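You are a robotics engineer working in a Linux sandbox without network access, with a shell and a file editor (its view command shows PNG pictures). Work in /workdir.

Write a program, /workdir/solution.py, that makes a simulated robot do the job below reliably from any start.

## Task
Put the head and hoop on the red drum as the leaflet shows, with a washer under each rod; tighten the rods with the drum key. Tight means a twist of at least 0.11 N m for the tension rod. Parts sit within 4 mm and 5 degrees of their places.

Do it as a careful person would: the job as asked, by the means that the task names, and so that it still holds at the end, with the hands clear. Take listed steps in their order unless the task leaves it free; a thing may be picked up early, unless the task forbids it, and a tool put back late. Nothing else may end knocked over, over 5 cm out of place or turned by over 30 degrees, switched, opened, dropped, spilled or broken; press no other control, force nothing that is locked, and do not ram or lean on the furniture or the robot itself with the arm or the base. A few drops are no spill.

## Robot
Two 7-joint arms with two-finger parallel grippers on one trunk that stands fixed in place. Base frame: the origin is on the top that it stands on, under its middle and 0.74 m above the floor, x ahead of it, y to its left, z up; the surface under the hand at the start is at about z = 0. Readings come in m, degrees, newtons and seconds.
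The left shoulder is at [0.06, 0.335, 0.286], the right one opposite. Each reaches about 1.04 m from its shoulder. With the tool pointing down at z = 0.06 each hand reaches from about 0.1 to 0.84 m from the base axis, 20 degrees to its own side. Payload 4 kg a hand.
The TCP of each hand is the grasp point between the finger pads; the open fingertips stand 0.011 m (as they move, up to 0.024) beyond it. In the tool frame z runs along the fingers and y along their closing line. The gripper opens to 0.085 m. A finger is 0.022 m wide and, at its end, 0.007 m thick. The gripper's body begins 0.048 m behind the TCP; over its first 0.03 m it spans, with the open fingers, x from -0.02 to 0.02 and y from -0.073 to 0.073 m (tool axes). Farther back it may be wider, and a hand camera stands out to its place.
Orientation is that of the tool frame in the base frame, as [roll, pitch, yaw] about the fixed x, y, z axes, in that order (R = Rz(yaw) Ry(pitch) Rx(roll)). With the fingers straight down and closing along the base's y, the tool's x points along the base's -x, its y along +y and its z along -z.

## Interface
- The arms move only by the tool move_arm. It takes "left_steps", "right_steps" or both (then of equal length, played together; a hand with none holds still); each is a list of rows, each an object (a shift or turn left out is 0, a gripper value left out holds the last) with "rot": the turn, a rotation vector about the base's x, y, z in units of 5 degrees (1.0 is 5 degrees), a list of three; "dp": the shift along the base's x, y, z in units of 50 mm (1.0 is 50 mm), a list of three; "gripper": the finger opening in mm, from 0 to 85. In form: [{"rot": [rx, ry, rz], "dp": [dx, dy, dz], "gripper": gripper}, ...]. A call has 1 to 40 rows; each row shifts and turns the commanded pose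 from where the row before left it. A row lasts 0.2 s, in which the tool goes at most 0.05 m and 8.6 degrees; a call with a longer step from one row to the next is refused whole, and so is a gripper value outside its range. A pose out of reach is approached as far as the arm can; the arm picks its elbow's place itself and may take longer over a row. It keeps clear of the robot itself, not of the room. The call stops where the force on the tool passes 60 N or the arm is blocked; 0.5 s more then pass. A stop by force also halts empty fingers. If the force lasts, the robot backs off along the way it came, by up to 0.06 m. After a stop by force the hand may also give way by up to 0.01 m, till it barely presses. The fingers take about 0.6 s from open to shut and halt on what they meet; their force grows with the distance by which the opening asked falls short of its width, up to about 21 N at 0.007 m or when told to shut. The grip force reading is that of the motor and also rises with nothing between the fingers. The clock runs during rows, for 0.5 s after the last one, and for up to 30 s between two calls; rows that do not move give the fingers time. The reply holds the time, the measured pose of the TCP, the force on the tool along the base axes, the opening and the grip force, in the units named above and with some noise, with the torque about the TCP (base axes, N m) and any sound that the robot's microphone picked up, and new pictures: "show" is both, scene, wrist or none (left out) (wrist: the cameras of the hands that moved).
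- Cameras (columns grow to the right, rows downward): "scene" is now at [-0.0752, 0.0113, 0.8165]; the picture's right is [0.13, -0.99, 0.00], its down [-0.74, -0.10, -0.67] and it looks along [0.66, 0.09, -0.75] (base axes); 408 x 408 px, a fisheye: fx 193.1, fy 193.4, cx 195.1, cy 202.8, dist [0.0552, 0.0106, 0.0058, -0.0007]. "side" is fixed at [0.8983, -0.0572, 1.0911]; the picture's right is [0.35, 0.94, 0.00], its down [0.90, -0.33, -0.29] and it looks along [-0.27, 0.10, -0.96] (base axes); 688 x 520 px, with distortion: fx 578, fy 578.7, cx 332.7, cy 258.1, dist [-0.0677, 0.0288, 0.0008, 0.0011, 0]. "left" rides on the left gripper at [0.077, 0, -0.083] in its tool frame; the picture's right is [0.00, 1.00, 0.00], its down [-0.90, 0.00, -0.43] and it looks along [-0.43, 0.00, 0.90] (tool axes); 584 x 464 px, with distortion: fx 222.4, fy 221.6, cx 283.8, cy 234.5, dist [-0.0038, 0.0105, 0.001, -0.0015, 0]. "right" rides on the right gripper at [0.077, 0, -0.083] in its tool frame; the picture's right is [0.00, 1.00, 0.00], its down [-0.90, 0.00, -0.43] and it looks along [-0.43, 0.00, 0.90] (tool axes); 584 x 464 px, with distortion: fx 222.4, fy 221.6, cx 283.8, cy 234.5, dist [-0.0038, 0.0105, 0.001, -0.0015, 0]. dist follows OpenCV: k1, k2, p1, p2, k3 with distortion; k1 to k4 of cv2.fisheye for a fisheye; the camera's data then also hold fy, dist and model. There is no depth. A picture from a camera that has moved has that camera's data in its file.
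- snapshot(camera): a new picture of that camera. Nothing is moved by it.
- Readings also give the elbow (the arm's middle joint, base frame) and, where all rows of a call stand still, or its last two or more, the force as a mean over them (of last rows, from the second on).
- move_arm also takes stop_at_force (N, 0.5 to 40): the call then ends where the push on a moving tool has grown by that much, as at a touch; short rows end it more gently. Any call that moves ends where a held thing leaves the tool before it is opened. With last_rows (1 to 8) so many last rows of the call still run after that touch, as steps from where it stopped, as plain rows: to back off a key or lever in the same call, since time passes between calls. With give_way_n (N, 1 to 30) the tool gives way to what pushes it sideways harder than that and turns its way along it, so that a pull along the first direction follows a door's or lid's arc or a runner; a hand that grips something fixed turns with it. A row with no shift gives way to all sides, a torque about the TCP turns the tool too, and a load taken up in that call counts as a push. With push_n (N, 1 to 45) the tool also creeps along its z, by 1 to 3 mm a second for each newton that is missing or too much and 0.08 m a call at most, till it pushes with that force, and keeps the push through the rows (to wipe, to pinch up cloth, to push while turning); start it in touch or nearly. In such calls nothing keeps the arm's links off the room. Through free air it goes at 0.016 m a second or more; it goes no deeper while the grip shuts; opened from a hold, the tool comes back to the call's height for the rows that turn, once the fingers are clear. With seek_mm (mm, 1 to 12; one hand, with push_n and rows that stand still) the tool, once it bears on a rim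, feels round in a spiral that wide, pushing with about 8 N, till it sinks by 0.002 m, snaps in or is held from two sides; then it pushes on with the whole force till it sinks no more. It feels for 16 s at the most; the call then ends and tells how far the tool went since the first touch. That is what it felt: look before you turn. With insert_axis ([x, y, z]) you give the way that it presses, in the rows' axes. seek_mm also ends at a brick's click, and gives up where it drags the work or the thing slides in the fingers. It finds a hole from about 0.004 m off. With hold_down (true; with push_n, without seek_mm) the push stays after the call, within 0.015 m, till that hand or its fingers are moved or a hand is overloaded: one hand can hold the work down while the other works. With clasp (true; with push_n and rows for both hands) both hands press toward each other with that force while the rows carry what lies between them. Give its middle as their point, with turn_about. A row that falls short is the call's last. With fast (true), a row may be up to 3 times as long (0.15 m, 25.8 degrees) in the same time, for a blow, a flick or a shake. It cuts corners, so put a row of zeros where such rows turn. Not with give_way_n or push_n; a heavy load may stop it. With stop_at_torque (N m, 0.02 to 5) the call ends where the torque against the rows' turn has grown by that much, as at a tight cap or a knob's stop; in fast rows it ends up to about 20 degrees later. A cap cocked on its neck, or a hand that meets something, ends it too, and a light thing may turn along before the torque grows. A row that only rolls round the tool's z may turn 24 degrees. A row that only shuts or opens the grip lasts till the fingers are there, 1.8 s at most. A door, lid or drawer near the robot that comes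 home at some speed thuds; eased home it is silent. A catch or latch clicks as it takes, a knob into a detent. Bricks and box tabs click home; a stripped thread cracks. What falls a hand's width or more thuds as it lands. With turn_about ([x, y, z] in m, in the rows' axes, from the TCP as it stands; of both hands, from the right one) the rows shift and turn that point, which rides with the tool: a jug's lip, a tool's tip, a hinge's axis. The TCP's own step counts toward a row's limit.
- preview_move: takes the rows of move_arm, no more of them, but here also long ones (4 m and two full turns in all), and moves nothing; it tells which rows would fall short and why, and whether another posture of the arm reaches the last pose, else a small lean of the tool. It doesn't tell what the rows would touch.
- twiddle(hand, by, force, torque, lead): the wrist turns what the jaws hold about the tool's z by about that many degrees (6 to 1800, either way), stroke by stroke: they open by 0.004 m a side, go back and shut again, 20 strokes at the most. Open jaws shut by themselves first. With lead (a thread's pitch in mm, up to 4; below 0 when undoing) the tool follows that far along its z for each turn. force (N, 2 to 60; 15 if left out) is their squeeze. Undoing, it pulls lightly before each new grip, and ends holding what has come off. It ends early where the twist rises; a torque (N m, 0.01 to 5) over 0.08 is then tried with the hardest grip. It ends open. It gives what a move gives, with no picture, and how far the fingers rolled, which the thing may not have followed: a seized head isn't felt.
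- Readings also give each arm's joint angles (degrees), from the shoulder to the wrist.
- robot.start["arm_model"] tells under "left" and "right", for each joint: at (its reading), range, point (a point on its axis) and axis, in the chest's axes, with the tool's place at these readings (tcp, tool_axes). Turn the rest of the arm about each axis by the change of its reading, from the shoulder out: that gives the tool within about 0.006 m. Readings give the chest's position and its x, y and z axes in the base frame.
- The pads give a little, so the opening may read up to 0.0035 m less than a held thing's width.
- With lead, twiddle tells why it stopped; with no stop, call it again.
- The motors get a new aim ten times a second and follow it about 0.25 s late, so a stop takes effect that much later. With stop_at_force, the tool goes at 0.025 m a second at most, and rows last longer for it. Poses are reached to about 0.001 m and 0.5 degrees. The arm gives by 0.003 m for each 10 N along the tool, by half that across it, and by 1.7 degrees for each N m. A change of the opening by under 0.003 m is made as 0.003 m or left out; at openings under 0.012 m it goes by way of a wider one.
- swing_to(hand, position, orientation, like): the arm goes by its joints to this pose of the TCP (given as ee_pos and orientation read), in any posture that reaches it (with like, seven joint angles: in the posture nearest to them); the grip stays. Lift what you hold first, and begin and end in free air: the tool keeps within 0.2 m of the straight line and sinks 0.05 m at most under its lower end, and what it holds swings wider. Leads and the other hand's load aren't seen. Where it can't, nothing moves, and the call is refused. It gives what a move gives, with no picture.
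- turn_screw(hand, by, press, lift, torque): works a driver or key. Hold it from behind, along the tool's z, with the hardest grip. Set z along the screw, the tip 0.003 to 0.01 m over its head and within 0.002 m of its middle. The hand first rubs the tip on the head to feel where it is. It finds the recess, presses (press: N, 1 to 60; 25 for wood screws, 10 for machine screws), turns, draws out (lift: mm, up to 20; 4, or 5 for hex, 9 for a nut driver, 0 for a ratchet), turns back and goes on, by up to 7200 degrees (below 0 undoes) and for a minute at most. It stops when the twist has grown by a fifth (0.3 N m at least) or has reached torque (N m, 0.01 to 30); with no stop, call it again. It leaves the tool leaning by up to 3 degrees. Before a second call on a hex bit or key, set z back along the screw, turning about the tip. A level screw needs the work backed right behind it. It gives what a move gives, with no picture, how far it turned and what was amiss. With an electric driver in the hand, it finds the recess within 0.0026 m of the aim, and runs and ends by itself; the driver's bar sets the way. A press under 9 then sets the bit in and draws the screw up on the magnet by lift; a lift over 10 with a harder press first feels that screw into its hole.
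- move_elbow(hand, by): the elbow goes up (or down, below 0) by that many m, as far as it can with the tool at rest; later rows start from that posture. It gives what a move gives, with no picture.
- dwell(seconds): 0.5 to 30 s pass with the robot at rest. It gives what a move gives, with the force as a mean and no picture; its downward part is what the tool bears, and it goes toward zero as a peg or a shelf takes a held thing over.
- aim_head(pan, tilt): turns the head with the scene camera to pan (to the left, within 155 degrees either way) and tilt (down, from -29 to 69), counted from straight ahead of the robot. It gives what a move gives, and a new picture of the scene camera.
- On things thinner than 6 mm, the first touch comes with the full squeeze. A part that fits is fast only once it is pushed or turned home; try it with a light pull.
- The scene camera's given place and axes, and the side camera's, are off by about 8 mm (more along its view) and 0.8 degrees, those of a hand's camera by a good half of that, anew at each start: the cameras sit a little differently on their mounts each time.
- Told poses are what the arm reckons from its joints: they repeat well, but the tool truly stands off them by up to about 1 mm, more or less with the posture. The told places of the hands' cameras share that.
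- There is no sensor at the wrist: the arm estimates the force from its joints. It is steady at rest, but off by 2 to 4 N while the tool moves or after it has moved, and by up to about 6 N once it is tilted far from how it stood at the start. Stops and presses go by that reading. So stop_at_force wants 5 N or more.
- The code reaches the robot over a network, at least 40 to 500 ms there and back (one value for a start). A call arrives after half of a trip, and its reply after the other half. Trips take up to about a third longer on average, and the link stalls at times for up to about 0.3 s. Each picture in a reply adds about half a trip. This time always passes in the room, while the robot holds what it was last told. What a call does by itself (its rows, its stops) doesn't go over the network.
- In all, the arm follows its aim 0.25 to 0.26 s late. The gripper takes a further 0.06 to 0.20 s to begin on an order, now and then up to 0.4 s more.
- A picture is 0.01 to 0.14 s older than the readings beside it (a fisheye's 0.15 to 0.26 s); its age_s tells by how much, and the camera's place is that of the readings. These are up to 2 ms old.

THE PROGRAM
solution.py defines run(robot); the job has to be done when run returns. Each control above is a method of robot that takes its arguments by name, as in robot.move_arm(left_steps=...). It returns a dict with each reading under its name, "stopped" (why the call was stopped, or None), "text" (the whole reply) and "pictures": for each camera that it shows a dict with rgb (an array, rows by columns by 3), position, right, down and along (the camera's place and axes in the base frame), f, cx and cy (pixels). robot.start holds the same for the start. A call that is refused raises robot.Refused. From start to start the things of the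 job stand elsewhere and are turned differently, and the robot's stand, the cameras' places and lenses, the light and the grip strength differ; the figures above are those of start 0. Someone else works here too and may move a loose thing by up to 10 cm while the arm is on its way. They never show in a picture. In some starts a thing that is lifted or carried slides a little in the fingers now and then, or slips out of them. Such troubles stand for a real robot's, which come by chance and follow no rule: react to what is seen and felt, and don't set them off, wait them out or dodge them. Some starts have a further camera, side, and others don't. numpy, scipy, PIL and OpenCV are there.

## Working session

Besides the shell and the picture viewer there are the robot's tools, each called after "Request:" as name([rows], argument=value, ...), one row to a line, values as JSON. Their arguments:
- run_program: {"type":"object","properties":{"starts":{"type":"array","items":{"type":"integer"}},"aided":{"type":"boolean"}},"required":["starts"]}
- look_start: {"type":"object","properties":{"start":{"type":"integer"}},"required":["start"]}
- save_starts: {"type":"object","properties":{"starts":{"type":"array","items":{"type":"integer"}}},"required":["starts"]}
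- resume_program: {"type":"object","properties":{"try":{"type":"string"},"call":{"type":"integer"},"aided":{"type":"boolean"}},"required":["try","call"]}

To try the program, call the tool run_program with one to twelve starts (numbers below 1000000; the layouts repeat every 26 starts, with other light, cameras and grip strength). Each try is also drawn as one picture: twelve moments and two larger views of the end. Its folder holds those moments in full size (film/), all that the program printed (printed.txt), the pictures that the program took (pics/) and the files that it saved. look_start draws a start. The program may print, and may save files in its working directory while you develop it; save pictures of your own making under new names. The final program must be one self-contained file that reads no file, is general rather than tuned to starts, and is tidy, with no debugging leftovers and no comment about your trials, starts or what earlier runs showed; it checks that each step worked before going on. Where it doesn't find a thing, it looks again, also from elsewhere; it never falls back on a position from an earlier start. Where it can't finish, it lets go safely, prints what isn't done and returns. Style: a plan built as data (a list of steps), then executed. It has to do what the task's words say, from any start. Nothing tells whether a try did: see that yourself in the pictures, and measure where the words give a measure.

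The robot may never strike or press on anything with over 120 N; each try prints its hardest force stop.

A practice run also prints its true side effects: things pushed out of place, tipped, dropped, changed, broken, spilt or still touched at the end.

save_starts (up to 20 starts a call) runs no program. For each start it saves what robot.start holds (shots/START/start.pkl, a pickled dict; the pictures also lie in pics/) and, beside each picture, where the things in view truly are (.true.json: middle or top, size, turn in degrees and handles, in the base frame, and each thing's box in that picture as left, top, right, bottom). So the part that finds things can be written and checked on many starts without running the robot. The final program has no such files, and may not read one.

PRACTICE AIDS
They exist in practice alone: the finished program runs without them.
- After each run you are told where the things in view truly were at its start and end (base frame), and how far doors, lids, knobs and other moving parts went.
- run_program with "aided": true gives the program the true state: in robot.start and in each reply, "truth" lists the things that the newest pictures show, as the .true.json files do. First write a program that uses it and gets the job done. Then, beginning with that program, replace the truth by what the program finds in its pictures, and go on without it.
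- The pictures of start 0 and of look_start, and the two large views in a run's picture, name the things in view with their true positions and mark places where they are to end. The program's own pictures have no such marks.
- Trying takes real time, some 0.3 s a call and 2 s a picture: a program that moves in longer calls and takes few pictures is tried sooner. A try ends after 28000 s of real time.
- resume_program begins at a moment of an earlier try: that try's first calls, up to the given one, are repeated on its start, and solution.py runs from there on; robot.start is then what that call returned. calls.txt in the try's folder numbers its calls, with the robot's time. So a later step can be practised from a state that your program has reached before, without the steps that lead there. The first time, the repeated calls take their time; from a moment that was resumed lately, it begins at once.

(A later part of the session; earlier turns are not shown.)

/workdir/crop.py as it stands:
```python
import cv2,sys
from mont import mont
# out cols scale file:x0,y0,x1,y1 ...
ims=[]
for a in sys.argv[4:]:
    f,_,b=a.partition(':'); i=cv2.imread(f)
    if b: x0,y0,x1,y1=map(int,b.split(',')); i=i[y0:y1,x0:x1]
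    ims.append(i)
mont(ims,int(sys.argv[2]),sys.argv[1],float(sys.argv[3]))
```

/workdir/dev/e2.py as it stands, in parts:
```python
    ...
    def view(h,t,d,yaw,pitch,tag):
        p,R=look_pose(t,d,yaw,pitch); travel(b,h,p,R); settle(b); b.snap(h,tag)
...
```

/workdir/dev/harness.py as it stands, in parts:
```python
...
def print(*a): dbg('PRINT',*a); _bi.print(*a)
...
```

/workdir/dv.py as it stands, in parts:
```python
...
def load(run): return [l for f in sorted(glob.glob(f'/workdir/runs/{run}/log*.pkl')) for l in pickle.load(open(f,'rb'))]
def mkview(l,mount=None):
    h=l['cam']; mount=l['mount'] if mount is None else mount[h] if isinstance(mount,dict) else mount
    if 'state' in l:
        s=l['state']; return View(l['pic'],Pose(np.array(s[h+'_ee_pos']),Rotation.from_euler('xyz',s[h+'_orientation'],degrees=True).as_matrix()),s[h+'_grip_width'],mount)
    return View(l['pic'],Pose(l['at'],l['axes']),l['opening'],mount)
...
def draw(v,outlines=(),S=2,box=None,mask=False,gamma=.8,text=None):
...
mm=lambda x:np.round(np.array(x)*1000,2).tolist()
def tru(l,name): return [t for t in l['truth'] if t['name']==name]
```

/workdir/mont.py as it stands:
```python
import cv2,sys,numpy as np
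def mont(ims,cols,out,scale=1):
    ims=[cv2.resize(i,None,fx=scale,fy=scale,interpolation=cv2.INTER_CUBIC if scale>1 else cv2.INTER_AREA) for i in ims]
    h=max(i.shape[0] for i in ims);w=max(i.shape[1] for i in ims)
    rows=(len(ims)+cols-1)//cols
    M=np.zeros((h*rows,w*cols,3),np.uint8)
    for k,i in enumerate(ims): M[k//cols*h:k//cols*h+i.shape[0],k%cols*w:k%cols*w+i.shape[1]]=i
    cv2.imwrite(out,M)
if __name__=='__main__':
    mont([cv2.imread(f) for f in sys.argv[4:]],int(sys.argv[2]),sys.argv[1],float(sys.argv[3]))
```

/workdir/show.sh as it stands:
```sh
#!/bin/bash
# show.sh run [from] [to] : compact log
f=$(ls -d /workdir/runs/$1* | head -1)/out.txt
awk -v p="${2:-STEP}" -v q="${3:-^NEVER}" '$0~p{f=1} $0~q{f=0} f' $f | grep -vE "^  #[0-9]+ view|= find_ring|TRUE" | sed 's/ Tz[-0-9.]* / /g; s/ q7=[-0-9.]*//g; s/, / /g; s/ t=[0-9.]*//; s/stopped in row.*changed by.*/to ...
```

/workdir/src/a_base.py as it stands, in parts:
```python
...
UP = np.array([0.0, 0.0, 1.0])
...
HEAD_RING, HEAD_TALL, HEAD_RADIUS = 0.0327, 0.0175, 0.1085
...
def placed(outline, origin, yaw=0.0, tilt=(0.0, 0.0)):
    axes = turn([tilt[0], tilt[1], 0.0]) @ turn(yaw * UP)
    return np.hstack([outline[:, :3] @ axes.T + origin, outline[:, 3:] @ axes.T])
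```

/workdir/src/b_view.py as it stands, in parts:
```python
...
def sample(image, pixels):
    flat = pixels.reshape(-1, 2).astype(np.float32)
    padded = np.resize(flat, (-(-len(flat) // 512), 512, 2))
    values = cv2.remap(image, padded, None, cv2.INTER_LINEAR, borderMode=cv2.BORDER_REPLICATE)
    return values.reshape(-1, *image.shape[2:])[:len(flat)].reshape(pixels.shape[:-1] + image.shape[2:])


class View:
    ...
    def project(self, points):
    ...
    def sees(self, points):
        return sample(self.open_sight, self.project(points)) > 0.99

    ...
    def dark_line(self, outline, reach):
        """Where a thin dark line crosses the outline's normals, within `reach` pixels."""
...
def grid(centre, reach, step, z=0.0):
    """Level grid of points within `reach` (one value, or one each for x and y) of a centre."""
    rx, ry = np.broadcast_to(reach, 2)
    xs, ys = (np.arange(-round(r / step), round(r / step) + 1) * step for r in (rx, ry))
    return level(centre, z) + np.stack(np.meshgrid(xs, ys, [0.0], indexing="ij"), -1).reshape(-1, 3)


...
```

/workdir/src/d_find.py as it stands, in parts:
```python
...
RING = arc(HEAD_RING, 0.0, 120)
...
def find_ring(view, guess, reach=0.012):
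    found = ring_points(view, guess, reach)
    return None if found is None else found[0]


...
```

```bash
cd /workdir && W=200 ./show.sh 040_start18 "STEP 18 " "STEP 20 " | awk 'NR<75'
```

```text
STEP 18 run rod 4 down real 2014 robot 918.3
  #400 1 l [440.9 -152.1 156.7] [-179.9 0.0 169.8] F[-0.4 2.0 1.4] w17.9 
  #401 3 l [439.8 -152.4 181.7] [-179.9 0.0 169.8] F[0.0 -0.9 -0.9] w17.9 
  #402 28 l [449.4 421.2 280.0] [179.9 -0.1 0.2] F[0.2 -0.9 0.8] w17.9 
  #403 27 r [441.5 -153.6 179.7] [179.7 -0.1 169.3] F[1.1 0.2 -1.0] w23.9 
   = <lambda> [439.7 -152.6 105.7] d[-0.5 0.5] match 0.33 view 78
  #405 4 r [439.7 -152.7 164.2] [179.7 -0.1 169.3] F[1.3 -0.1 0.2] w23.9 
  #406 4 r [440.1 -152.9 158.0] [179.7 -0.1 169.3] F[0.7 -1.2 0.3] w23.9 
  #407 1 r [440.0 -153.1 157.8] [179.7 -0.1 169.3] F[0.6 -1.5 0.3] w6.8 
  #408 2 r [440.0 -153.0 157.8] [179.7 -0.1 176.0] F[1.8 -0.8 0.8] w6.8 
  #409 1 r [439.9 -153.0 157.8] [179.7 -0.1 176.0] F[1.9 -1.0 0.7] w6.8 
  #410 5 r [439.5 -152.9 176.0] [179.7 -0.1 176.0] F[1.1 0.4 0.3] w6.8 
  #411 10 r [666.4 -197.1 189.3] [179.6 -0.3 137.2] F[1.0 -0.1 -0.8] w6.8 
   = <lambda> [611.7 -149.6 60.0] d[-1.4 -2.2] match 0.48 view 79
  #413 2 r [611.7 -150.7 187.8] [179.6 -0.1 137.2] F[1.3 0.1 -0.9] w6.8 
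  #414 3 r [612.8 -149.7 178.6] [179.6 -0.3 137.2] F[1.5 -0.6 -0.7] w6.8 
  #415 3 r [612.0 -149.6 178.5] [179.6 -0.3 137.2] F[0.6 -0.4 0.0] w6.8 
  #416 3 r [611.7 -150.4 179.7] [179.6 -0.3 137.2] F[1.2 0.3 -1.8] w6.8 
  #417 10 r [612.3 -149.7 163.8] [179.6 -0.3 137.2] F[2.0 1.2 0.9] w6.8 >> touch
  #418 1 r [612.2 -150.0 163.5] [179.6 -0.3 137.2] F[1.7 0.6 0.0] w23.9 
  #419 1 r [612.2 -150.1 166.9] [179.5 -0.3 137.2] F[0.3 0.5 -0.9] w23.9 
  #420 1 r [610.7 -149.7 163.4] [-179.7 0.2 137.1] F[1.5 -0.3 0.6] w23.9 
  #421 1 r [611.2 -149.2 162.9] [-179.9 0.1 137.2] F[1.4 0.8 0.1] w6.8 
  #422 9 r [611.8 -151.7 163.6] [-179.8 -0.1 -43.3] F[2.0 -3.2 0.1] w6.8 
  #423 10 r [611.5 -149.8 162.2] [-179.8 0.0 137.1] F[1.5 0.7 0.0] w56.2 
  #424 10 r [612.3 -150.5 163.2] [180.0 -0.1 -43.4] F[-0.6 -3.6 -0.8] w6.8 
  #425 10 r [611.1 -150.1 162.5] [-179.9 0.4 137.1] F[1.0 -0.9 -0.3] w56.2 
  #426 1 r [611.0 -148.8 161.8] [-179.8 0.3 136.9] F[1.6 -1.3 -0.7] w56.2 
  #427 10 r [613.1 -151.0 161.8] [-179.7 -0.1 -43.6] F[3.1 -3.3 0.5] w6.8 
  #428 10 r [611.7 -148.8 162.1] [-179.8 0.2 137.4] F[0.9 -1.7 -1.5] w56.2 
  #429 10 r [612.7 -150.7 161.0] [-179.4 -0.4 -43.8] F[3.1 -3.9 -0.9] w6.8 
  #430 10 r [611.6 -149.0 160.5] [180.0 0.3 137.1] F[1.0 -0.9 -0.8] w56.2 
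  #431 10 r [612.2 -150.2 160.8] [-179.6 -0.6 -43.4] F[3.4 -4.2 -0.2] w6.8 
  #432 10 r [612.0 -149.4 160.1] [-179.8 0.2 136.9] F[1.3 -0.1 -1.1] w56.2 
  #433 10 r [611.9 -150.5 160.0] [-179.5 -0.5 -43.3] F[4.0 -4.9 -0.9] w6.8 
  #434 10 r [611.0 -149.3 159.5] [-179.8 0.2 137.1] F[1.5 -1.6 -0.4] w56.2 
  #435 10 r [612.0 -149.7 159.2] [-179.7 -0.7 -43.5] F[5.7 -5.7 -0.3] w6.8 
  #436 10 r [611.7 -149.6 158.4] [-179.8 0.3 137.0] F[2.2 -0.6 -0.6] w56.2 
  #437 10 r [611.0 -149.2 158.3] [-179.6 -0.9 -43.5] F[4.5 -4.5 -0.7] w6.8 
  #438 10 r [611.3 -148.8 158.4] [-179.7 0.0 137.0] F[1.3 0.0 -0.8] w56.2 
  #439 10 r [611.0 -149.7 158.2] [-179.7 -0.8 -43.5] F[3.4 -4.5 -0.8] w6.8 
  #440 10 r [611.4 -148.7 158.6] [-180.0 0.2 137.4] F[-0.4 0.2 0.2] w56.2 
  #441 10 r [611.3 -149.8 157.3] [-179.6 -0.6 -43.6] F[2.7 -4.5 -2.0] w6.8 
  #442 10 r [611.9 -148.9 156.8] [-179.8 0.2 137.0] F[0.6 0.4 -0.6] w56.2 
  #443 10 r [611.4 -149.0 157.0] [-179.7 -0.5 -43.5] F[3.1 -3.7 0.1] w6.8 
  #444 10 r [611.0 -149.5 156.5] [-179.9 0.3 137.3] F[1.1 -0.4 -0.9] w56.2 
  #445 9 r [611.5 -149.2 156.6] [-179.9 -0.4 -7.0] F[6.2 -2.4 -0.1] w6.8 
STEP 19 tighten rod 4 real 2514 robot 1057.3
  #446 5 r [611.6 -149.4 157.0] [-179.9 -0.3 -15.0] F[5.4 -2.7 -0.4] w6.8 
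  #447 1 r [611.7 -149.4 157.5] [-179.9 -0.4 -15.2] F[0.8 -0.8 -0.8] w23.9 
TWIST 2139 0.03 w6.8
  #448 6 r [611.4 -149.5 157.4] [-179.8 -0.5 -22.6] F[5.2 -1.5 1.8] w6.8 
  #449 1 r [611.4 -149.5 157.3] [-179.8 -0.5 -22.7] F[1.2 0.1 -0.2] w23.9 
TWIST 2146 0.02 w6.8
  #450 6 r [611.4 -149.7 157.5] [-179.8 -0.5 -30.3] F[5.3 -2.4 1.2] w6.8 
  #451 1 r [611.4 -149.7 157.3] [-179.8 -0.5 -30.3] F[0.9 -1.0 -0.7] w23.9 
TWIST 2154 0.01 w6.8
  #452 6 r [611.3 -149.9 157.2] [-179.5 -0.4 -38.4] F[5.1 -1.3 1.7] w6.8 
  #453 1 r [611.5 -149.9 157.3] [-179.5 -0.4 -38.4] F[1.1 0.0 -0.4] w23.9 
TWIST 2162 0.01 w6.8
  #454 6 r [611.5 -149.8 157.3] [-179.8 -0.4 -46.7] F[4.1 -2.8 2.4] w6.8 
  #455 1 r [611.5 -149.7 157.2] [-179.8 -0.5 -46.8] F[0.8 -0.1 0.2] w23.9 
TWIST 2170 0.02 w6.8
  #456 6 r [611.4 -149.8 157.2] [-179.7 -0.4 -54.8] F[4.4 -1.3 1.0] w6.8 
  #457 1 r [611.4 -149.7 157.1] [-179.7 -0.4 -54.8] F[0.6 0.8 -0.8] w23.9 
TWIST 2178 0.03 w6.8
  #458 6 r [611.2 -149.9 157.1] [-179.3 -0.3 -62.6] F[3.7 -3.4 0.7] w6.8 
  #459 1 r [611.2 -149.8 157.0] [-179.4 -0.4 -62.6] F[0.2 -0.7 -0.2] w23.9 
TWIST 2186 0.03 w6.8
  #460 6 r [611.5 -149.8 157.0] [-179.7 -0.2 -70.7] F[4.3 -2.8 0.9] w6.8 
  #461 1 r [609.1 -148.1 155.1] [-179.9 0.2 -70.6] F[1.0 -0.6 -0.1] w23.9 
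TWIST 2194 0.04 w6.8
  #462 6 r [610.1 -148.1 155.7] [-179.5 0.4 -78.2] F[4.9 0.6 -0.2] w7.2 
  #463 1 r [609.0 -148.1 155.8] [-179.5 0.4 -78.7] F[1.1 0.2 -0.9] w23.9 
```

```bash
cd /workdir && for d in runs/03[2-9]_* runs/040_*; do [ -f $d/out.txt ] && grep -H -m2 -E "left the tool|no longer in the f" $d/out.txt | sed 's/, / /g; s/runs.//; s/.out.txt//' | cut -c1-190; done; for s in 10 14 17; do echo "=== $s"; n=$(grep -n -m1 "PRINT.*\(rod is no\|left the tool\)" runs/040_start$s/out.txt | cut -d: -f1); sed -n "$((n-8)),$((n+1))p" runs/040_start$s/out.txt | sed 's/, / /g' | cut -c1-210; done
```

```text
034_start11:PRINT run rod 1 down: the key is no longer in the fingers
034_start12:PRINT run rod 4 down: the key is no longer in the fingers
034_start13:PRINT run rod 1 down: the key is no longer in the fingers
034_start15:PRINT run rod 1 down: the key is no longer in the fingers
035_start10:  #434 t=985.6 16 l [396.8 9.3 201.9] [172.5 -5.0 -24.6] F[-0.8 0.5 -0.8] Tz0.0 w0.0 q7=-32.6 >> stopped in row 8 (left hand): the held thing left the tool; the commanded pose is
035_start10:PRINT tighten rod 3: the left hand was stopped on its way (stopped in row 8 (left hand): the held thing left the tool; the commanded pose is now the measured one)
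035_start12:PRINT tighten rod 2: the key is no longer in the fingers
035_start12:PRINT tighten rod 2: the key is no longer in the fingers
035_start13:PRINT run rod 1 down: the key is no longer in the fingers
035_start13:PRINT run rod 1 down: the key is no longer in the fingers
035_start14:  #234 t=454.3 7 l [692.4 19.2 109.3] [-179.9 -9.9 -0.5] F[0.2 -0.4 2.7] Tz-0.09 w0.0 q7=-41.0 >> stopped in row 6 (left hand): the held thing left the tool; the commanded pose i
035_start14:PRINT put rod 2 into its lug: the rod is no longer in the fingers
035_start17:PRINT tighten rod 2: the key is no longer in the fingers
035_start17:PRINT tighten rod 2: the key is no longer in the fingers
035_start8:PRINT run rod 1 down: the key is no longer in the fingers
035_start9:PRINT run rod 2 down: the key is no longer in the fingers
035_start9:PRINT run rod 2 down: the key is no longer in the fingers
039_start17:  #287 t=573.6 8 l [692.9 58.7 105.7] [179.7 -10.0 0.3] F[-2.0 -0.5 -1.2] Tz0.03 w0.0 q7=-37.0 >> stopped in row 6 (left hand): the held thing left the tool; the commanded pose i
039_start17:PRINT put rod 3 into its lug: the rod is no longer in the fingers
040_start10:  #233 t=416.0 8 l [693.9 57.5 104.0] [-179.8 -10.0 -0.5] F[-0.4 -0.3 -0.6] Tz-0.08 w0.0 q7=-41.5 >> stopped in row 5 (left hand): the held thing left the tool; the commanded pos
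040_start10:PRINT put rod 3 into its lug: the rod is no longer in the fingers
040_start11:PRINT run rod 3 down: the key is no longer in the fingers
040_start11:PRINT run rod 3 down: the key is no longer in the fingers
040_start14:  #210 t=379.0 22 l [692.6 19.5 208.1] [180.0 -9.7 0.0] F[0.6 -1.1 3.0] Tz0.16 w0.0 q7=-37.8 >> stopped in row 4 (left hand): the held thing left the tool; the commanded pose is 
040_start14:PRINT put rod 2 into its lug: the left hand was stopped on its way (stopped in row 4 (left hand): the held thing left the tool; the commanded pose is now the measured one)
040_start17:  #176 t=382.6 8 r [693.1 -18.2 103.2] [-179.9 -10.1 0.1] F[1.2 -1.6 -1.9] Tz-0.03 w0.0 q7=-32.3 >> stopped in row 5 (right hand): the held thing left the tool; the commanded pos
040_start17:PRINT put rod 1 into its lug: the rod is no longer in the fingers
040_start18:PRINT tighten rod 2: the key is no longer in the fingers
040_start18:PRINT tighten rod 2: the key is no longer in the fingers
040_start20:  #452 t=1005.4 29 l [520.3 16.5 189.5] [-180.0 0.1 -164.5] F[1.2 0.5 0.8] Tz0.0 w0.0 q7=103.2 >> stopped in row 7 (left hand): the held thing left the tool; the commanded pose i
040_start20:PRINT tighten rod 2: the left hand was stopped on its way (stopped in row 7 (left hand): the held thing left the tool; the commanded pose is now the measured one)
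040_start9:PRINT tighten rod 2: the key is no longer in the fingers
040_start9:PRINT tighten rod 2: the key is no longer in the fingers
=== 10
STEP 13 put rod 3 into its lug real 628 robot 404.2
  #228 t=409.5 23 l [692.3 56.8 100.1] [-179.7 -9.9 -0.5] F[-1.0 -0.9 -0.8] Tz-0.14 w20.0 q7=-42.1 
  #229 view 62 left
   = racked_rod [693.6 57.8 0.0] d(rad,tan)=[0.3 0.3] match 0.47 view 62
  #230 t=411.4 4 l [692.5 57.5 85.4] [-179.7 -9.9 -0.5] F[-0.6 0.1 -0.5] Tz-0.12 w20.0 q7=-42.5 
  #231 t=413.1 5 l [692.9 57.3 76.4] [-179.7 -9.9 -0.5] F[-1.2 0.0 -0.7] Tz-0.02 w20.0 q7=-42.7 
  #232 t=414.5 1 l [692.8 57.2 76.5] [-179.7 -9.9 -0.5] F[-1.3 -0.3 -0.3] Tz-0.02 w5.3 q7=-42.7 
  #233 t=416.0 8 l [693.9 57.5 104.0] [-179.8 -10.0 -0.5] F[-0.4 -0.3 -0.6] Tz-0.08 w0.0 q7=-41.5 >> stopped in row 5 (left hand): the held thing left the tool; the commanded pose is now the measured one
PRINT put rod 3 into its lug: the rod is no longer in the fingers
  #234 t=417.3 1 l [693.5 57.3 104.1] [-179.7 -9.9 -0.5] F[-0.7 -1.0 0.0] Tz-0.05 w24.0 q7=-41.5 
=== 14
  #204 t=371.0 20 l [691.9 20.1 99.2] [180.0 -9.8 0.0] F[-2.7 1.7 2.6] Tz0.15 w19.5 q7=-42.6 
  #205 view 57 left
   = racked_rod [693.7 19.9 0.0] d(rad,tan)=[-0.2 0.2] match 0.50 view 57
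  #206 t=372.7 4 l [692.7 20.0 84.7] [180.0 -9.8 0.0] F[-0.5 2.1 4.1] Tz0.13 w19.5 q7=-42.9 
  #207 t=374.1 4 l [692.8 20.0 76.5] [180.0 -9.7 0.0] F[0.0 1.4 2.8] Tz0.07 w19.5 q7=-43.2 
  #208 t=375.4 1 l [692.8 19.9 76.5] [180.0 -9.7 0.0] F[0.0 1.3 2.9] Tz0.07 w5.3 q7=-43.2 
  #209 t=377.7 8 l [693.1 19.4 121.2] [180.0 -9.8 0.1] F[-1.6 0.8 3.1] Tz0.03 w5.3 q7=-42.0 
  #210 t=379.0 22 l [692.6 19.5 208.1] [180.0 -9.7 0.0] F[0.6 -1.1 3.0] Tz0.16 w0.0 q7=-37.8 >> stopped in row 4 (left hand): the held thing left the tool; the commanded pose is now the measured one
PRINT put rod 2 into its lug: the left hand was stopped on its way (stopped in row 4 (left hand): the held thing left the tool; the commanded pose is now the measured one)
  #211 t=380.2 1 l [692.6 19.4 208.2] [180.0 -9.7 0.1] F[0.1 -1.3 2.8] Tz0.17 w24.0 q7=-37.9 
=== 17
STEP 11 put rod 1 into its lug real 537 robot 369.4
  #171 t=375.0 19 r [693.0 -16.5 98.8] [-179.9 -10.1 0.1] F[2.3 -1.1 -1.0] Tz0.04 w20.0 q7=-32.6 
  #172 view 56 right
   = racked_rod [694.4 -17.5 0.0] d(rad,tan)=[0.2 -0.4] match 0.42 view 56
  #173 t=377.5 4 r [693.3 -17.6 84.6] [-179.9 -10.1 0.1] F[1.5 -2.1 -1.3] Tz0.17 w20.0 q7=-32.7 
  #174 t=379.3 4 r [693.2 -18.2 76.9] [-179.9 -10.1 0.1] F[2.1 -2.8 -0.4] Tz0.18 w20.0 q7=-32.8 
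  #175 t=380.8 1 r [693.2 -18.1 76.9] [-179.9 -10.1 0.1] F[2.1 -2.7 -0.4] Tz0.17 w5.2 q7=-32.8 
  #176 t=382.6 8 r [693.1 -18.2 103.2] [-179.9 -10.1 0.1] F[1.2 -1.6 -1.9] Tz-0.03 w0.0 q7=-32.3 >> stopped in row 5 (right hand): the held thing left the tool; the commanded pose is now the measured one
PRINT put rod 1 into its lug: the rod is no longer in the fingers
  #177 t=384.1 1 r [693.0 -18.2 103.2] [-179.9 -10.1 0.1] F[1.5 -1.8 -2.3] Tz-0.03 w24.0 q7=-32.3 
```

```bash
cd /workdir && W=220 ./show.sh 040_start12 "STEP 4 " | head -50; for s in 11 18 19; do echo "== $s"; W=200 ./show.sh 040_start$s "STEP 6 " "PRINT" | grep -v "^  #"; done
```

```text
STEP 4 put the head on the shell real 65 robot 48.2
  #26 8 r [497.3 -88.1 227.3] [-180.0 -25.4 67.5] F[-0.8 1.3 1.3] w85.2 
  #28 14 r [468.5 -32.7 227.5] [-179.8 -25.6 -12.7] F[0.8 0.9 2.3] w85.2 
   = find_shell [516.0 -42.8 0.0]
   = find_turn (63.61 0.4649)
   = choose_clasp (150 0)
  #30 29 r [671.3 -358.3 116.5] [-180.0 -14.9 150.0] F[1.7 0.3 0.2] w40.8 
  #31 24 l [450.8 -231.9 115.8] [179.8 -14.8 -29.9] F[-0.1 1.3 0.9] w40.0 
  #33 10 l [450.8 -230.9 69.2] [179.8 -14.8 -29.9] F[-0.4 1.1 0.6] w40.0 r [671.3 -358.3 68.2] [-180.0 -15.0 150.0] F[0.9 -1.7 0.8] w40.8 
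  #34 4 l [456.9 -236.2 67.6] [180.0 -14.7 -30.1] F[-4.8 6.0 1.8] w40.0 r [664.3 -355.4 69.6] [179.9 -14.6 149.9] F[7.1 -3.5 0.6] w40.8 
  #35 dwell l [456.8 -236.3 67.5] [180.0 -14.7 -30.1] F[-4.7 5.8 1.6] w40.0 r [664.2 -355.4 69.7] [179.9 -14.5 149.9] F[6.8 -3.5 0.5] w40.8 
  #36 1 l [456.6 -236.4 67.3] [180.0 -14.6 -30.2] F[-6.9 6.7 1.3] w40.0 r [663.6 -355.6 70.1] [179.9 -14.4 149.8] F[8.8 -4.7 0.5] w40.8 
  #37 dwell l [456.6 -236.4 67.2] [180.0 -14.6 -30.2] F[-6.9 6.6 1.3] w40.0 r [663.6 -355.6 70.3] [179.9 -14.4 149.9] F[8.7 -4.7 0.6] w40.8 
  #38 1 l [456.7 -236.5 67.3] [-179.9 -14.5 -30.2] F[-8.2 7.8 2.1] w40.0 r [663.5 -355.8 70.2] [179.9 -14.2 149.8] F[10.0 -5.2 0.9] w40.8 
  #39 dwell l [456.7 -236.5 67.2] [-180.0 -14.5 -30.2] F[-8.2 7.7 2.0] w40.0 r [663.5 -355.9 70.3] [179.9 -14.2 149.8] F[9.9 -5.2 0.9] w40.8 
  #40 12 l [456.5 -236.0 133.0] [-179.8 -14.3 -30.4] F[-10.0 7.5 -0.3] w40.0 r [662.9 -356.0 138.5] [179.9 -14.2 149.8] F[9.8 -6.2 1.6] w40.8 
  #41 dwell l [456.5 -236.0 133.1] [-179.8 -14.3 -30.4] F[-10.1 7.5 -0.4] w40.0 r [662.9 -356.1 138.4] [179.9 -14.2 149.8] F[9.9 -6.3 1.6] w40.8 
  #42 25 l [414.6 17.3 136.6] [-179.8 -14.5 -30.4] F[-7.6 4.3 -0.1] w40.0 r [621.0 -103.4 139.9] [179.8 -14.4 149.7] F[9.0 -2.8 2.1] w40.8 
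  #43 dwell l [414.6 17.2 136.6] [-179.8 -14.5 -30.4] F[-7.5 4.4 -0.1] w40.0 r [621.0 -103.4 139.8] [179.8 -14.4 149.7] F[9.0 -2.8 2.1] w40.8 
  #45 5 l [413.7 18.1 137.0] [-179.8 -14.5 -30.4] F[-6.7 4.7 0.2] w40.0 r [619.9 -102.5 139.7] [179.9 -14.4 149.7] F[9.2 -2.4 2.0] w40.8 
PRINT put the head on the shell: the head is not seen between the hands
  #47 5 l [413.5 17.7 135.2] [-179.8 -14.5 -30.3] F[-7.2 4.8 -0.6] w40.0 r [619.7 -102.2 138.3] [179.9 -14.4 149.7] F[9.5 -2.8 2.4] w40.8 
  #48 dwell l [413.5 17.6 135.2] [-179.8 -14.5 -30.4] F[-7.2 4.6 -0.6] w40.0 r [619.4 -102.6 138.1] [179.9 -14.4 149.7] F[9.5 -2.6 2.3] w40.8 
  #49 25 l [456.7 -235.6 134.2] [-179.9 -14.4 -30.4] F[-8.3 7.2 0.0] w40.0 r [663.2 -355.4 139.0] [180.0 -14.3 149.8] F[10.7 -5.1 0.8] w40.8 
  #50 dwell l [456.7 -235.7 134.4] [-179.9 -14.4 -30.4] F[-8.3 7.3 0.1] w40.0 r [663.2 -355.4 139.1] [180.0 -14.2 149.8] F[10.7 -5.2 0.8] w40.8 
  #51 26 l [457.3 -235.5 66.5] [-179.9 -14.5 -30.3] F[-8.4 6.9 0.0] w40.0 r [663.6 -355.1 71.4] [179.8 -14.3 149.8] F[8.7 -5.3 -0.7] w40.8 
  #52 6 l [450.0 -229.6 69.7] [180.0 -15.2 -30.0] F[-0.7 0.6 -0.1] w40.0 r [672.5 -357.8 69.3] [180.0 -14.9 150.0] F[1.0 0.1 -0.2] w40.8 
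  #53 4 l [449.8 -229.2 120.3] [180.0 -15.1 -30.0] F[-1.3 0.9 0.2] w40.0 r [673.1 -357.6 119.2] [179.9 -14.9 150.0] F[-0.3 -0.3 2.5] w40.8 
  #54 dwell l [449.8 -229.5 120.0] [180.0 -15.1 -30.0] F[-1.2 0.7 0.2] w40.0 r [672.8 -357.9 119.2] [180.0 -15.0 150.0] F[-0.3 -0.6 2.6] w40.8 
  #55 10 l [450.0 -229.6 209.8] [180.0 -15.1 -30.0] F[-1.0 0.9 1.1] w40.0 r [672.7 -357.6 210.4] [179.9 -14.9 150.0] F[0.1 -0.2 2.6] w40.8 
  #56 19 l [449.7 419.8 279.8] [179.7 0.1 -0.1] F[-0.4 -0.2 1.6] w40.0 
  #57 24 r [428.1 -231.9 333.1] [-179.8 -25.6 19.9] F[0.5 1.4 0.0] w40.8 
  #59 8 r [525.0 -324.9 139.6] [-179.9 -25.4 39.8] F[-0.1 -0.1 0.3] w40.8 
  #61 12 r [496.5 -87.8 226.6] [179.9 -25.7 67.4] F[1.8 1.7 0.8] w85.2 
  #63 14 r [468.5 -32.8 226.2] [-179.9 -25.5 -12.5] F[1.4 2.4 1.5] w85.2 
   = find_shell [516.3 -42.9 0.0]
   = find_turn (63.59 0.5294)
   = choose_clasp (150 0)
  #65 29 r [672.5 -358.1 115.6] [-179.9 -14.9 149.7] F[0.3 0.5 1.5] w40.0 
  #66 24 l [451.3 -229.2 116.4] [179.9 -14.7 -29.8] F[-0.3 0.4 0.8] w40.0 
  #68 10 l [452.5 -230.3 68.2] [-180.0 -14.7 -29.8] F[-0.6 0.3 1.7] w40.0 r [673.6 -358.1 68.5] [-179.9 -14.9 149.7] F[1.9 -0.4 1.6] w40.0 
  #69 4 l [459.4 -235.2 67.3] [180.0 -14.4 -29.9] F[-4.1 4.2 0.6] w40.0 r [666.9 -354.7 70.0] [-180.0 -14.4 149.7] F[6.7 -3.4 0.9] w40.0 
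  #70 dwell l [459.4 -235.2 67.3] [180.0 -14.4 -29.9] F[-4.1 4.2 0.7] w40.0 r [666.9 -354.7 70.1] [-180.0 -14.4 149.7] F[6.7 -3.4 0.9] w40.0 
  #71 1 l [459.1 -235.6 66.9] [180.0 -14.2 -30.0] F[-6.9 5.3 -0.3] w40.0 r [666.0 -355.2 70.5] [-180.0 -14.3 149.7] F[8.5 -4.3 0.0] w40.0 
  #72 dwell l [459.1 -235.5 66.9] [180.0 -14.2 -30.0] F[-6.8 4.9 -0.1] w40.0 r [665.9 -355.2 70.5] [-180.0 -14.3 149.6] F[8.3 -4.4 0.1] w40.0 
  #73 1 l [459.1 -235.9 66.8] [-179.9 -14.1 -30.0] F[-8.8 6.7 0.4] w40.0 r [666.0 -355.1 70.9] [-180.0 -14.1 149.7] F[10.8 -5.9 0.4] w40.0 
  #74 dwell l [459.1 -235.9 66.6] [-179.9 -14.1 -30.0] F[-8.6 6.6 0.7] w40.0 r [666.0 -355.3 71.3] [-180.0 -14.1 149.7] F[10.6 -5.8 0.6] w40.0 
  #75 12 l [459.1 -235.8 133.1] [-179.9 -14.3 -30.2] F[-9.1 7.4 -0.8] w40.0 r [665.6 -355.5 138.4] [-179.9 -14.1 149.6] F[8.8 -8.2 -0.3] w40.0 
  #76 dwell l [459.1 -235.8 133.1] [-179.9 -14.3 -30.2] F[-9.3 7.4 -0.8] w40.0 r [665.6 -355.6 138.4] [-179.9 -14.1 149.6] F[8.9 -8.2 -0.4] w40.0 
  #77 25 l [415.0 17.4 136.5] [-179.9 -14.4 -30.3] F[-8.7 4.9 -0.2] w40.0 r [621.1 -103.2 139.6] [180.0 -14.3 149.4] F[8.3 -4.9 1.2] w40.0 
== 11
STEP 6 put the hoop on the head real 157 robot 132.2
   = find_hoop [498.8 286.8 0.0]
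   = find_turn (62.79 0.4861)
   = choose_clasp (115 -42.25)
FLAT [500.8 290.7 0.0] 0.01
   = refit_hoop None
   = resting_hoop None
== 18
STEP 6 put the hoop on the head real 175 robot 146.2
   = find_hoop [552.9 322.2 0.0]
   = find_turn (69.48 0.48)
   = choose_clasp (95 -22.26)
FLAT [556.4 320.2 0.0] 0.02
   = refit_hoop None
   = resting_hoop None
== 19
STEP 6 put the hoop on the head real 164 robot 128.4
   = find_hoop [551.8 364.2 0.0]
   = find_turn (42.64 0.5358)
   = choose_clasp (90 17.02)
FLAT [551.0 359.0 0.0] -0.01
   = refit_hoop None
   = resting_hoop None
```

```bash
cd /workdir && cat > t21.py <<'E'
from dv import *
L=load('040_start8')
ims=[]
best=None
for k,l in enumerate(L):
    t=tru(l,'leaflet')
    if t and l['tag'] in('locate_furnishings',):
        v=mkview(l); ims.append(draw(v,[],S=1.6,text=k))
mont(ims,2,'v/a.png')
E
python3 t21.py; ls start0/pics; python3 crop.py v/b.png 1 5 start0/pics/000_side.png:150,0,520,160
```

```text
000_left.json
000_left.png
000_right.json
000_right.png
000_scene.json
000_scene.png
000_side.json
000_side.png
```

View /workdir/v/a.png

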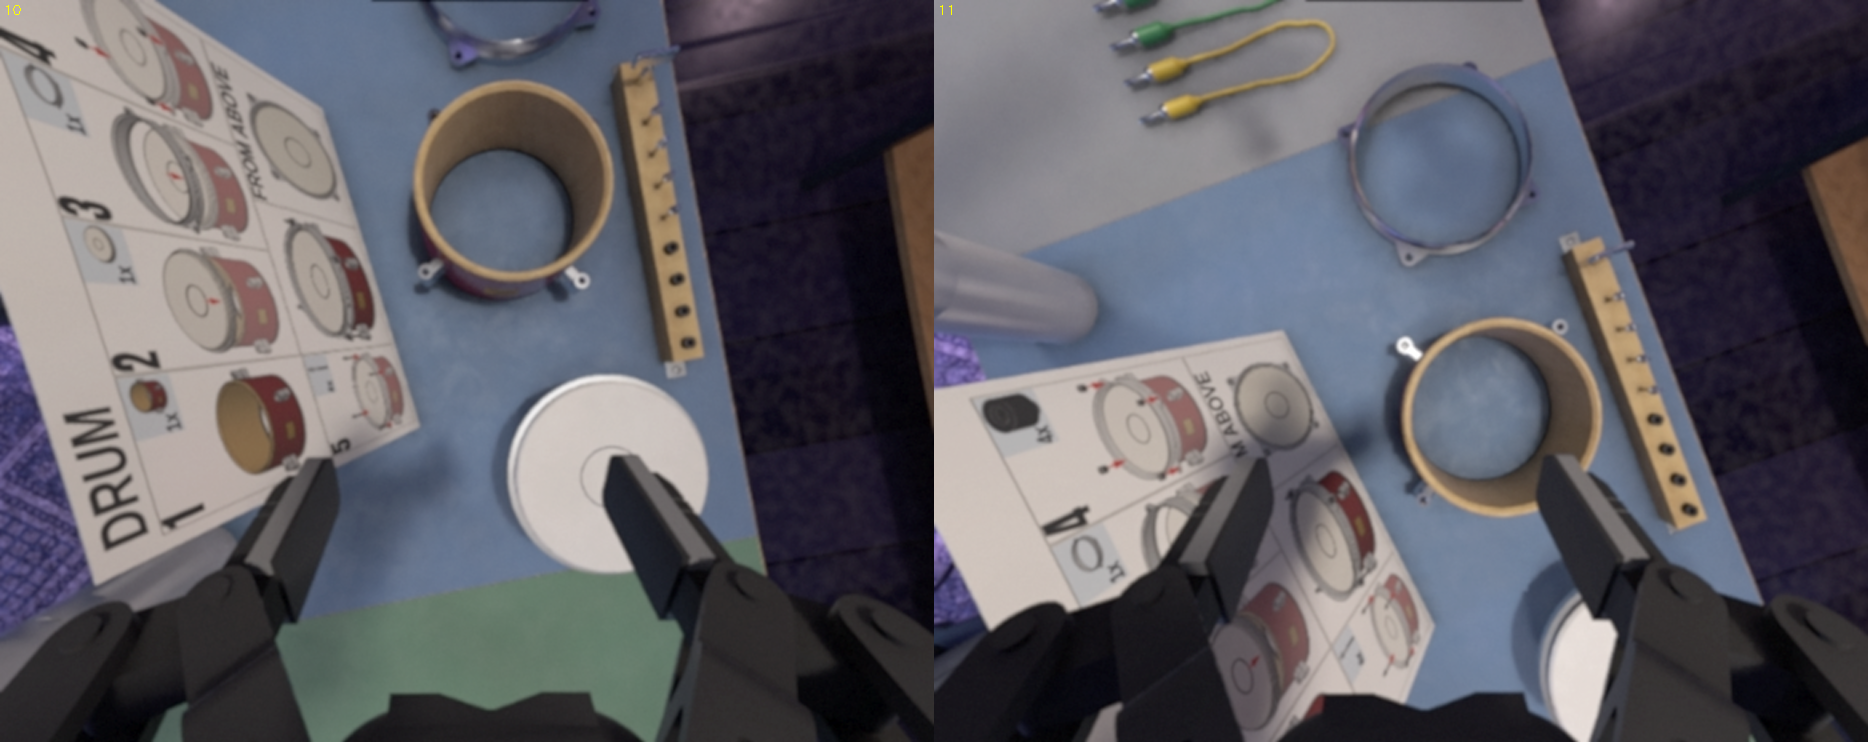

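```bash
cd /workdir && cat > t22.py <<'E'
from dv import *
L=load('040_start12')
ims=[]
for k,l in enumerate(L):
    if l['n'] in (32,44,46,78,80):
        v=mkview(l); t=tru(l,'drum head')[0]; print(k,l['n'],t['centre'],t['tilt'])
        c=np.array(t['centre'])+UP*(HEAD_TALL/2)
        print(find_ring(v,c))
        ims.append(draw(v,[placed(RING[::4],c)],S=1.2,text=k,mask=True))
mont(ims,3,'v/a.png')
for run in('040_start11','040_start18','040_start19'):
    L=load(run); last=None
    for k,l in enumerate(L):
        t=tru(l,'drum hoop')
        if t and l['tag']=='fit_hoop_on' and t[0]['centre']!=last: last=t[0]['centre']; print(run,k,l['n'],last,t[0]['yaw'])
E
python3 t22.py
```

```text
14 32 [0.56, -0.295, 0.069] 0
[ 0.56099584 -0.29465224  0.07676804]
15 44 [0.517, -0.043, 0.139] 1
[ 0.51722108 -0.04295253  0.14877825]
16 46 [0.516, -0.043, 0.139] 1
[ 0.51641412 -0.0422096   0.14772514]
040_start11 27 72 [0.5, 0.294, 0.015] 18.0
040_start11 30 79 [0.412, 0.256, 0.015] 18.0
040_start11 40 109 [0.507, -0.027, 0.133] 65.0
040_start11 42 112 [0.504, -0.028, 0.122] 65.0
040_start11 44 115 [0.505, -0.028, 0.122] 65.0
040_start11 46 121 [0.505, -0.028, 0.103] 66.0
040_start18 27 72 [0.554, 0.322, 0.015] -155.0
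040_start18 30 79 [0.611, 0.305, 0.015] -155.0
040_start18 40 111 [0.524, -0.065, 0.136] -178.0
040_start18 42 114 [0.525, -0.066, 0.122] -178.0
040_start18 44 120 [0.524, -0.067, 0.098] -178.0
040_start19 27 74 [0.551, 0.362, 0.015] 178.0
040_start19 30 81 [0.454, 0.345, 0.015] 177.0
040_start19 40 113 [0.522, 0.005, 0.136] -166.0
040_start19 42 116 [0.521, 0.006, 0.123] -166.0
040_start19 44 119 [0.522, 0.005, 0.122] -165.0
040_start19 46 125 [0.521, 0.005, 0.098] -164.0
```

View /workdir/v/a.png

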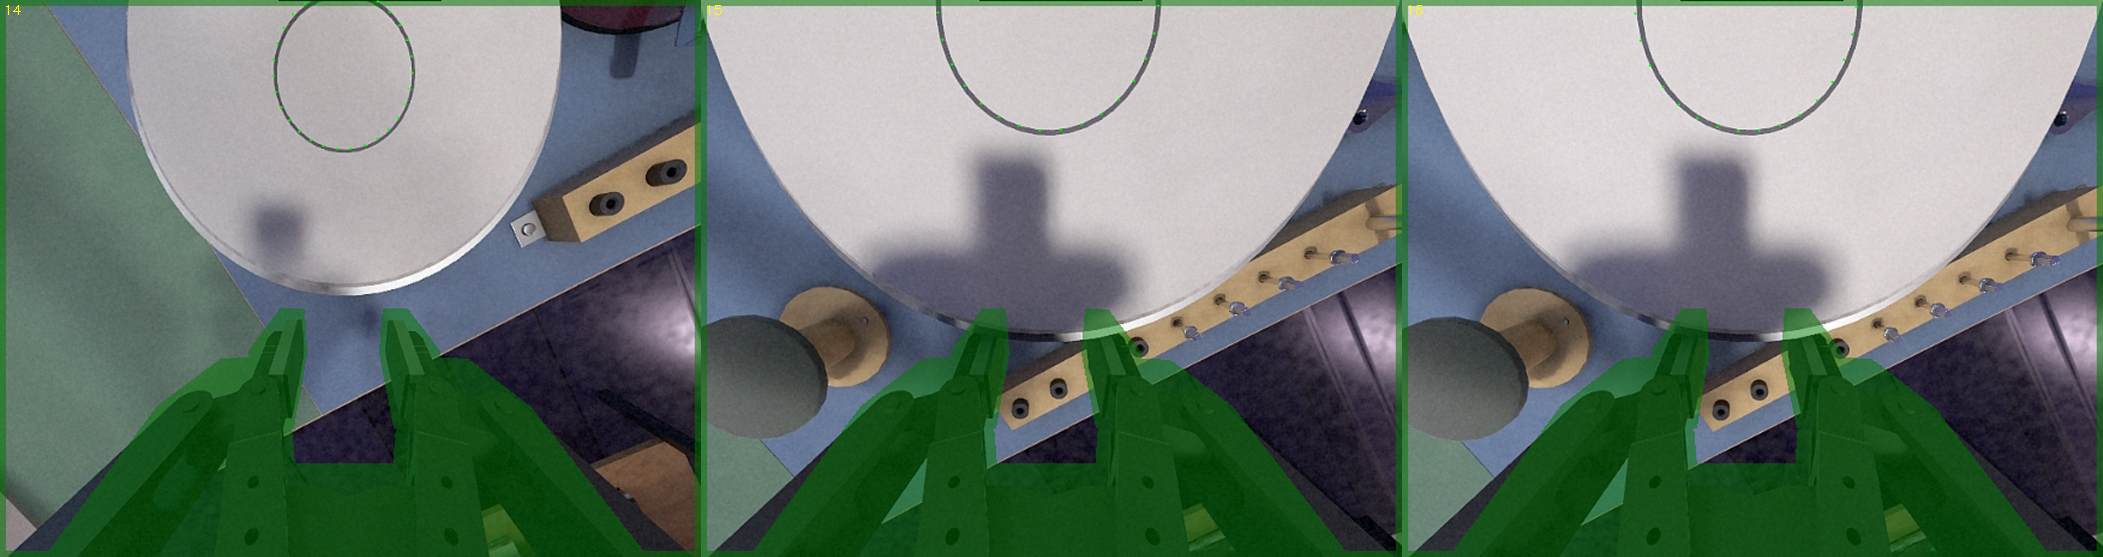

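```bash
cd /workdir && cat > t23.py <<'E'
from dv import *
def rp(view, guess, reach):
    grey = view.log.mean(2)
    darker = np.clip(cv2.GaussianBlur(grey, (0, 0), 3.0) - cv2.GaussianBlur(grey, (0, 0), 1.0), -0.03, 0.03)
    origins = np.vstack([grid(guess, reach, 0.0015, guess[2] + lift) for lift in np.arange(-3, 4) * 0.004])
    centre = origins[sample(darker * view.open_sight, view.project(RING[::3, :3] + origins[:, None])).sum(1).argmax()]
    values = np.r_[centre, 0.0, 0.0]
    for width in (6.0, 2.5):
        pixels, normals, good = view.dark_line(placed(RING, values[:3], 0.0, values[3:]), width)
        def misses(trial):
            return ((view.project(placed(RING, trial[:3], 0.0, trial[3:])[:, :3]) - pixels) * normals).sum(1)[good]
        values = least_squares(lambda trial: np.r_[misses(trial), 0.1 * trial[3:]], values,
                               loss="cauchy", f_scale=width / 10, x_scale=[1e-3] * 3 + [1.0] * 2).x
    seen = view.sees(placed(RING, values[:3])[:, :3]).sum()
    m=abs(misses(values))
    return mm(values[:3]),np.round(values[3:],1).tolist(),int(seen),int(good.sum()),int((m<.4).sum()),int((m<.8).sum())
for s in (12,8,9,10,11,13,14,17,18,19,20,21):
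  L=load(f'040_start{s}')
  for k,l in enumerate(L):
    if l['tag']=='fit_head' and tru(l,'drum head') and tru(l,'drum head')[0]['centre'][2]>.12 and k<20:
        v=mkview(l); t=tru(l,'drum head')[0]
        c=np.array(t['centre'])+UP*(HEAD_TALL/2)
        print(s,k,mm(c),rp(v,c+[.001,-.001,-.002],.012))
E
python3 t23.py
```

```text
12 15 [517.0, -43.0, 147.75] ([517.39, -43.03, 148.95], [1.0, 1.1], 60, 60, 47, 52)
12 16 [516.0, -43.0, 147.75] ([516.27, -41.89, 146.25], [-0.5, -1.6], 62, 62, 61, 62)
8 15 [508.0, 24.0, 145.75] ([507.8, 23.86, 144.89], [-0.1, -0.3], 54, 54, 54, 54)
8 16 [509.0, 24.0, 145.75] ([509.4, 24.19, 145.13], [-0.1, -0.3], 54, 54, 54, 54)
9 15 [508.0, -49.0, 147.75] ([507.42, -49.71, 147.11], [-0.6, -0.6], 61, 61, 61, 61)
9 16 [505.0, -50.0, 146.75] ([504.93, -50.29, 146.98], [-0.6, -0.5], 61, 61, 61, 61)
10 15 [507.0, -8.0, 147.75] ([506.63, -8.3, 147.45], [-0.0, -0.2], 65, 65, 65, 65)
10 16 [506.0, -10.0, 147.75] ([505.95, -9.83, 147.39], [-0.2, -0.4], 65, 65, 65, 65)
11 15 [506.0, -27.0, 146.75] ([504.59, -26.7, 146.88], [0.4, 1.2], 60, 60, 54, 60)
11 16 [505.0, -28.0, 146.75] ([504.23, -27.85, 146.09], [-0.6, -1.7], 60, 60, 53, 59)
13 15 [504.0, -18.0, 145.75] ([503.28, -17.39, 145.62], [-1.0, -0.9], 56, 56, 45, 55)
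13 16 [502.0, -19.0, 145.75] ([501.58, -18.48, 145.04], [-1.1, -1.9], 56, 55, 52, 54)
14 15 [500.0, 28.0, 144.75] ([500.02, 28.3, 144.13], [-0.3, -0.3], 54, 54, 49, 54)
14 16 [501.0, 27.0, 144.75] ([501.24, 27.32, 144.33], [-0.2, -0.2], 54, 54, 51, 53)
17 15 [490.0, -43.0, 146.75] ([489.95, -42.9, 145.79], [-2.0, -2.5], 64, 64, 56, 64)
17 16 [489.0, -42.0, 146.75] ([488.74, -41.72, 145.6], [-2.3, -2.9], 64, 64, 53, 64)
18 15 [527.0, -65.0, 145.75] ([526.35, -64.83, 146.19], [-0.3, -1.2], 59, 59, 55, 59)
18 16 [525.0, -65.0, 145.75] ([524.87, -65.4, 146.08], [-0.3, -1.1], 59, 59, 55, 59)
19 15 [520.0, 4.0, 144.75] ([519.98, 4.57, 144.97], [-0.1, -0.8], 58, 59, 56, 59)
19 16 [521.0, 5.0, 144.75] ([521.47, 6.07, 145.63], [-0.6, -0.7], 58, 59, 56, 59)
20 15 [488.0, 75.0, 145.75] ([487.88, 75.8, 144.9], [-1.1, -0.1], 66, 67, 62, 67)
20 16 [491.0, 75.0, 145.75] ([490.39, 75.56, 144.56], [-0.6, -0.1], 66, 66, 54, 66)
21 15 [523.0, 20.0, 144.75] ([523.74, 19.26, 144.31], [-0.3, 0.2], 54, 54, 54, 54)
```

```bash
cd /workdir && ls runs/015_start0; grep -n -i -A3 "turn_screw" runs/015_start0/out.txt runs/015_start0/printed.txt 2>/dev/null | cut -c1-600 | head -40; grep -n -B12 -A6 "turn_screw" runs/015_start0/solution.py | tail -40 | cut -c1-200; sed -n 452,470p runs/040_start18/calls.txt | cut -c1-200
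```

```text
calls.txt
film.png
log.pkl
out.txt
printed.txt
solution.py
142-    t=min(T,key=lambda t:np.linalg.norm(np.array(t['centre'][:2])-p[:2])); print('   T',name,t['centre'],t['yaw'],t['tilt'],t['foot_top_z'])
143-def run(robot):
144-    b=Bot(robot); b.call('dwell',seconds=.5)
145-    S=np.array([.5107,-.0496,0]); R=['right']; Lf=['left']; h='left'
146-    a=35; c=S+U(a)*.123
147-    W=np.array([.694,.1457,0])
148-    fine(b,h,W+EZ*(.057+.024),tool(0)); b.snap(h,'k_at'); grip(b,h,0); b.snap(h,'k_held'); near(b,'drum key',W,h); show(b,hands=Lf)
149-    for i in range(5):
150-        b.call('move_arm',left_steps=[{'dp':[0,0,.04]}]*2); show(b,hands=Lf); near(b,'drum key',W,h)
151-    b.snap(h,'k_up'); b.move(h,W+EZ*.2)
152-    travel(b,h,c+EZ*.2,tool(a)); b.snap(h,'k_over'); fine(b,h,c+EZ*(.126+.051),tool(a)); near(b,'drum key',c,h); b.snap(h,'k_near')
153-    for i in range(3):
154:        r=b.call('turn_screw',hand=h,by=3600,press=8,lift=12,torque=.15); show(b,hands=Lf); print(r['left_joint angles'],r['left_ft_torque'],[k for k in r if not k.startswith(('left','right'))]); 
155-        break
156-    b.save()
452 1071.7 s move_arm
453 1073.6 s move_arm
454 1076.0 s move_arm
455 1077.6 s move_arm
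456 1080.0 s move_arm
457 1081.6 s move_arm
458 1084.0 s move_arm
459 1085.6 s move_arm
460 1088.0 s move_arm
461 1089.1 s move_arm
462 1091.5 s move_arm
463 1092.9 s move_arm
464 1095.3 s move_arm
465 1096.7 s move_arm
466 1098.9 s move_arm
467 1100.1 s move_arm
468 1102.5 s move_arm
469 1103.9 s move_arm
470 1106.3 s move_arm
```

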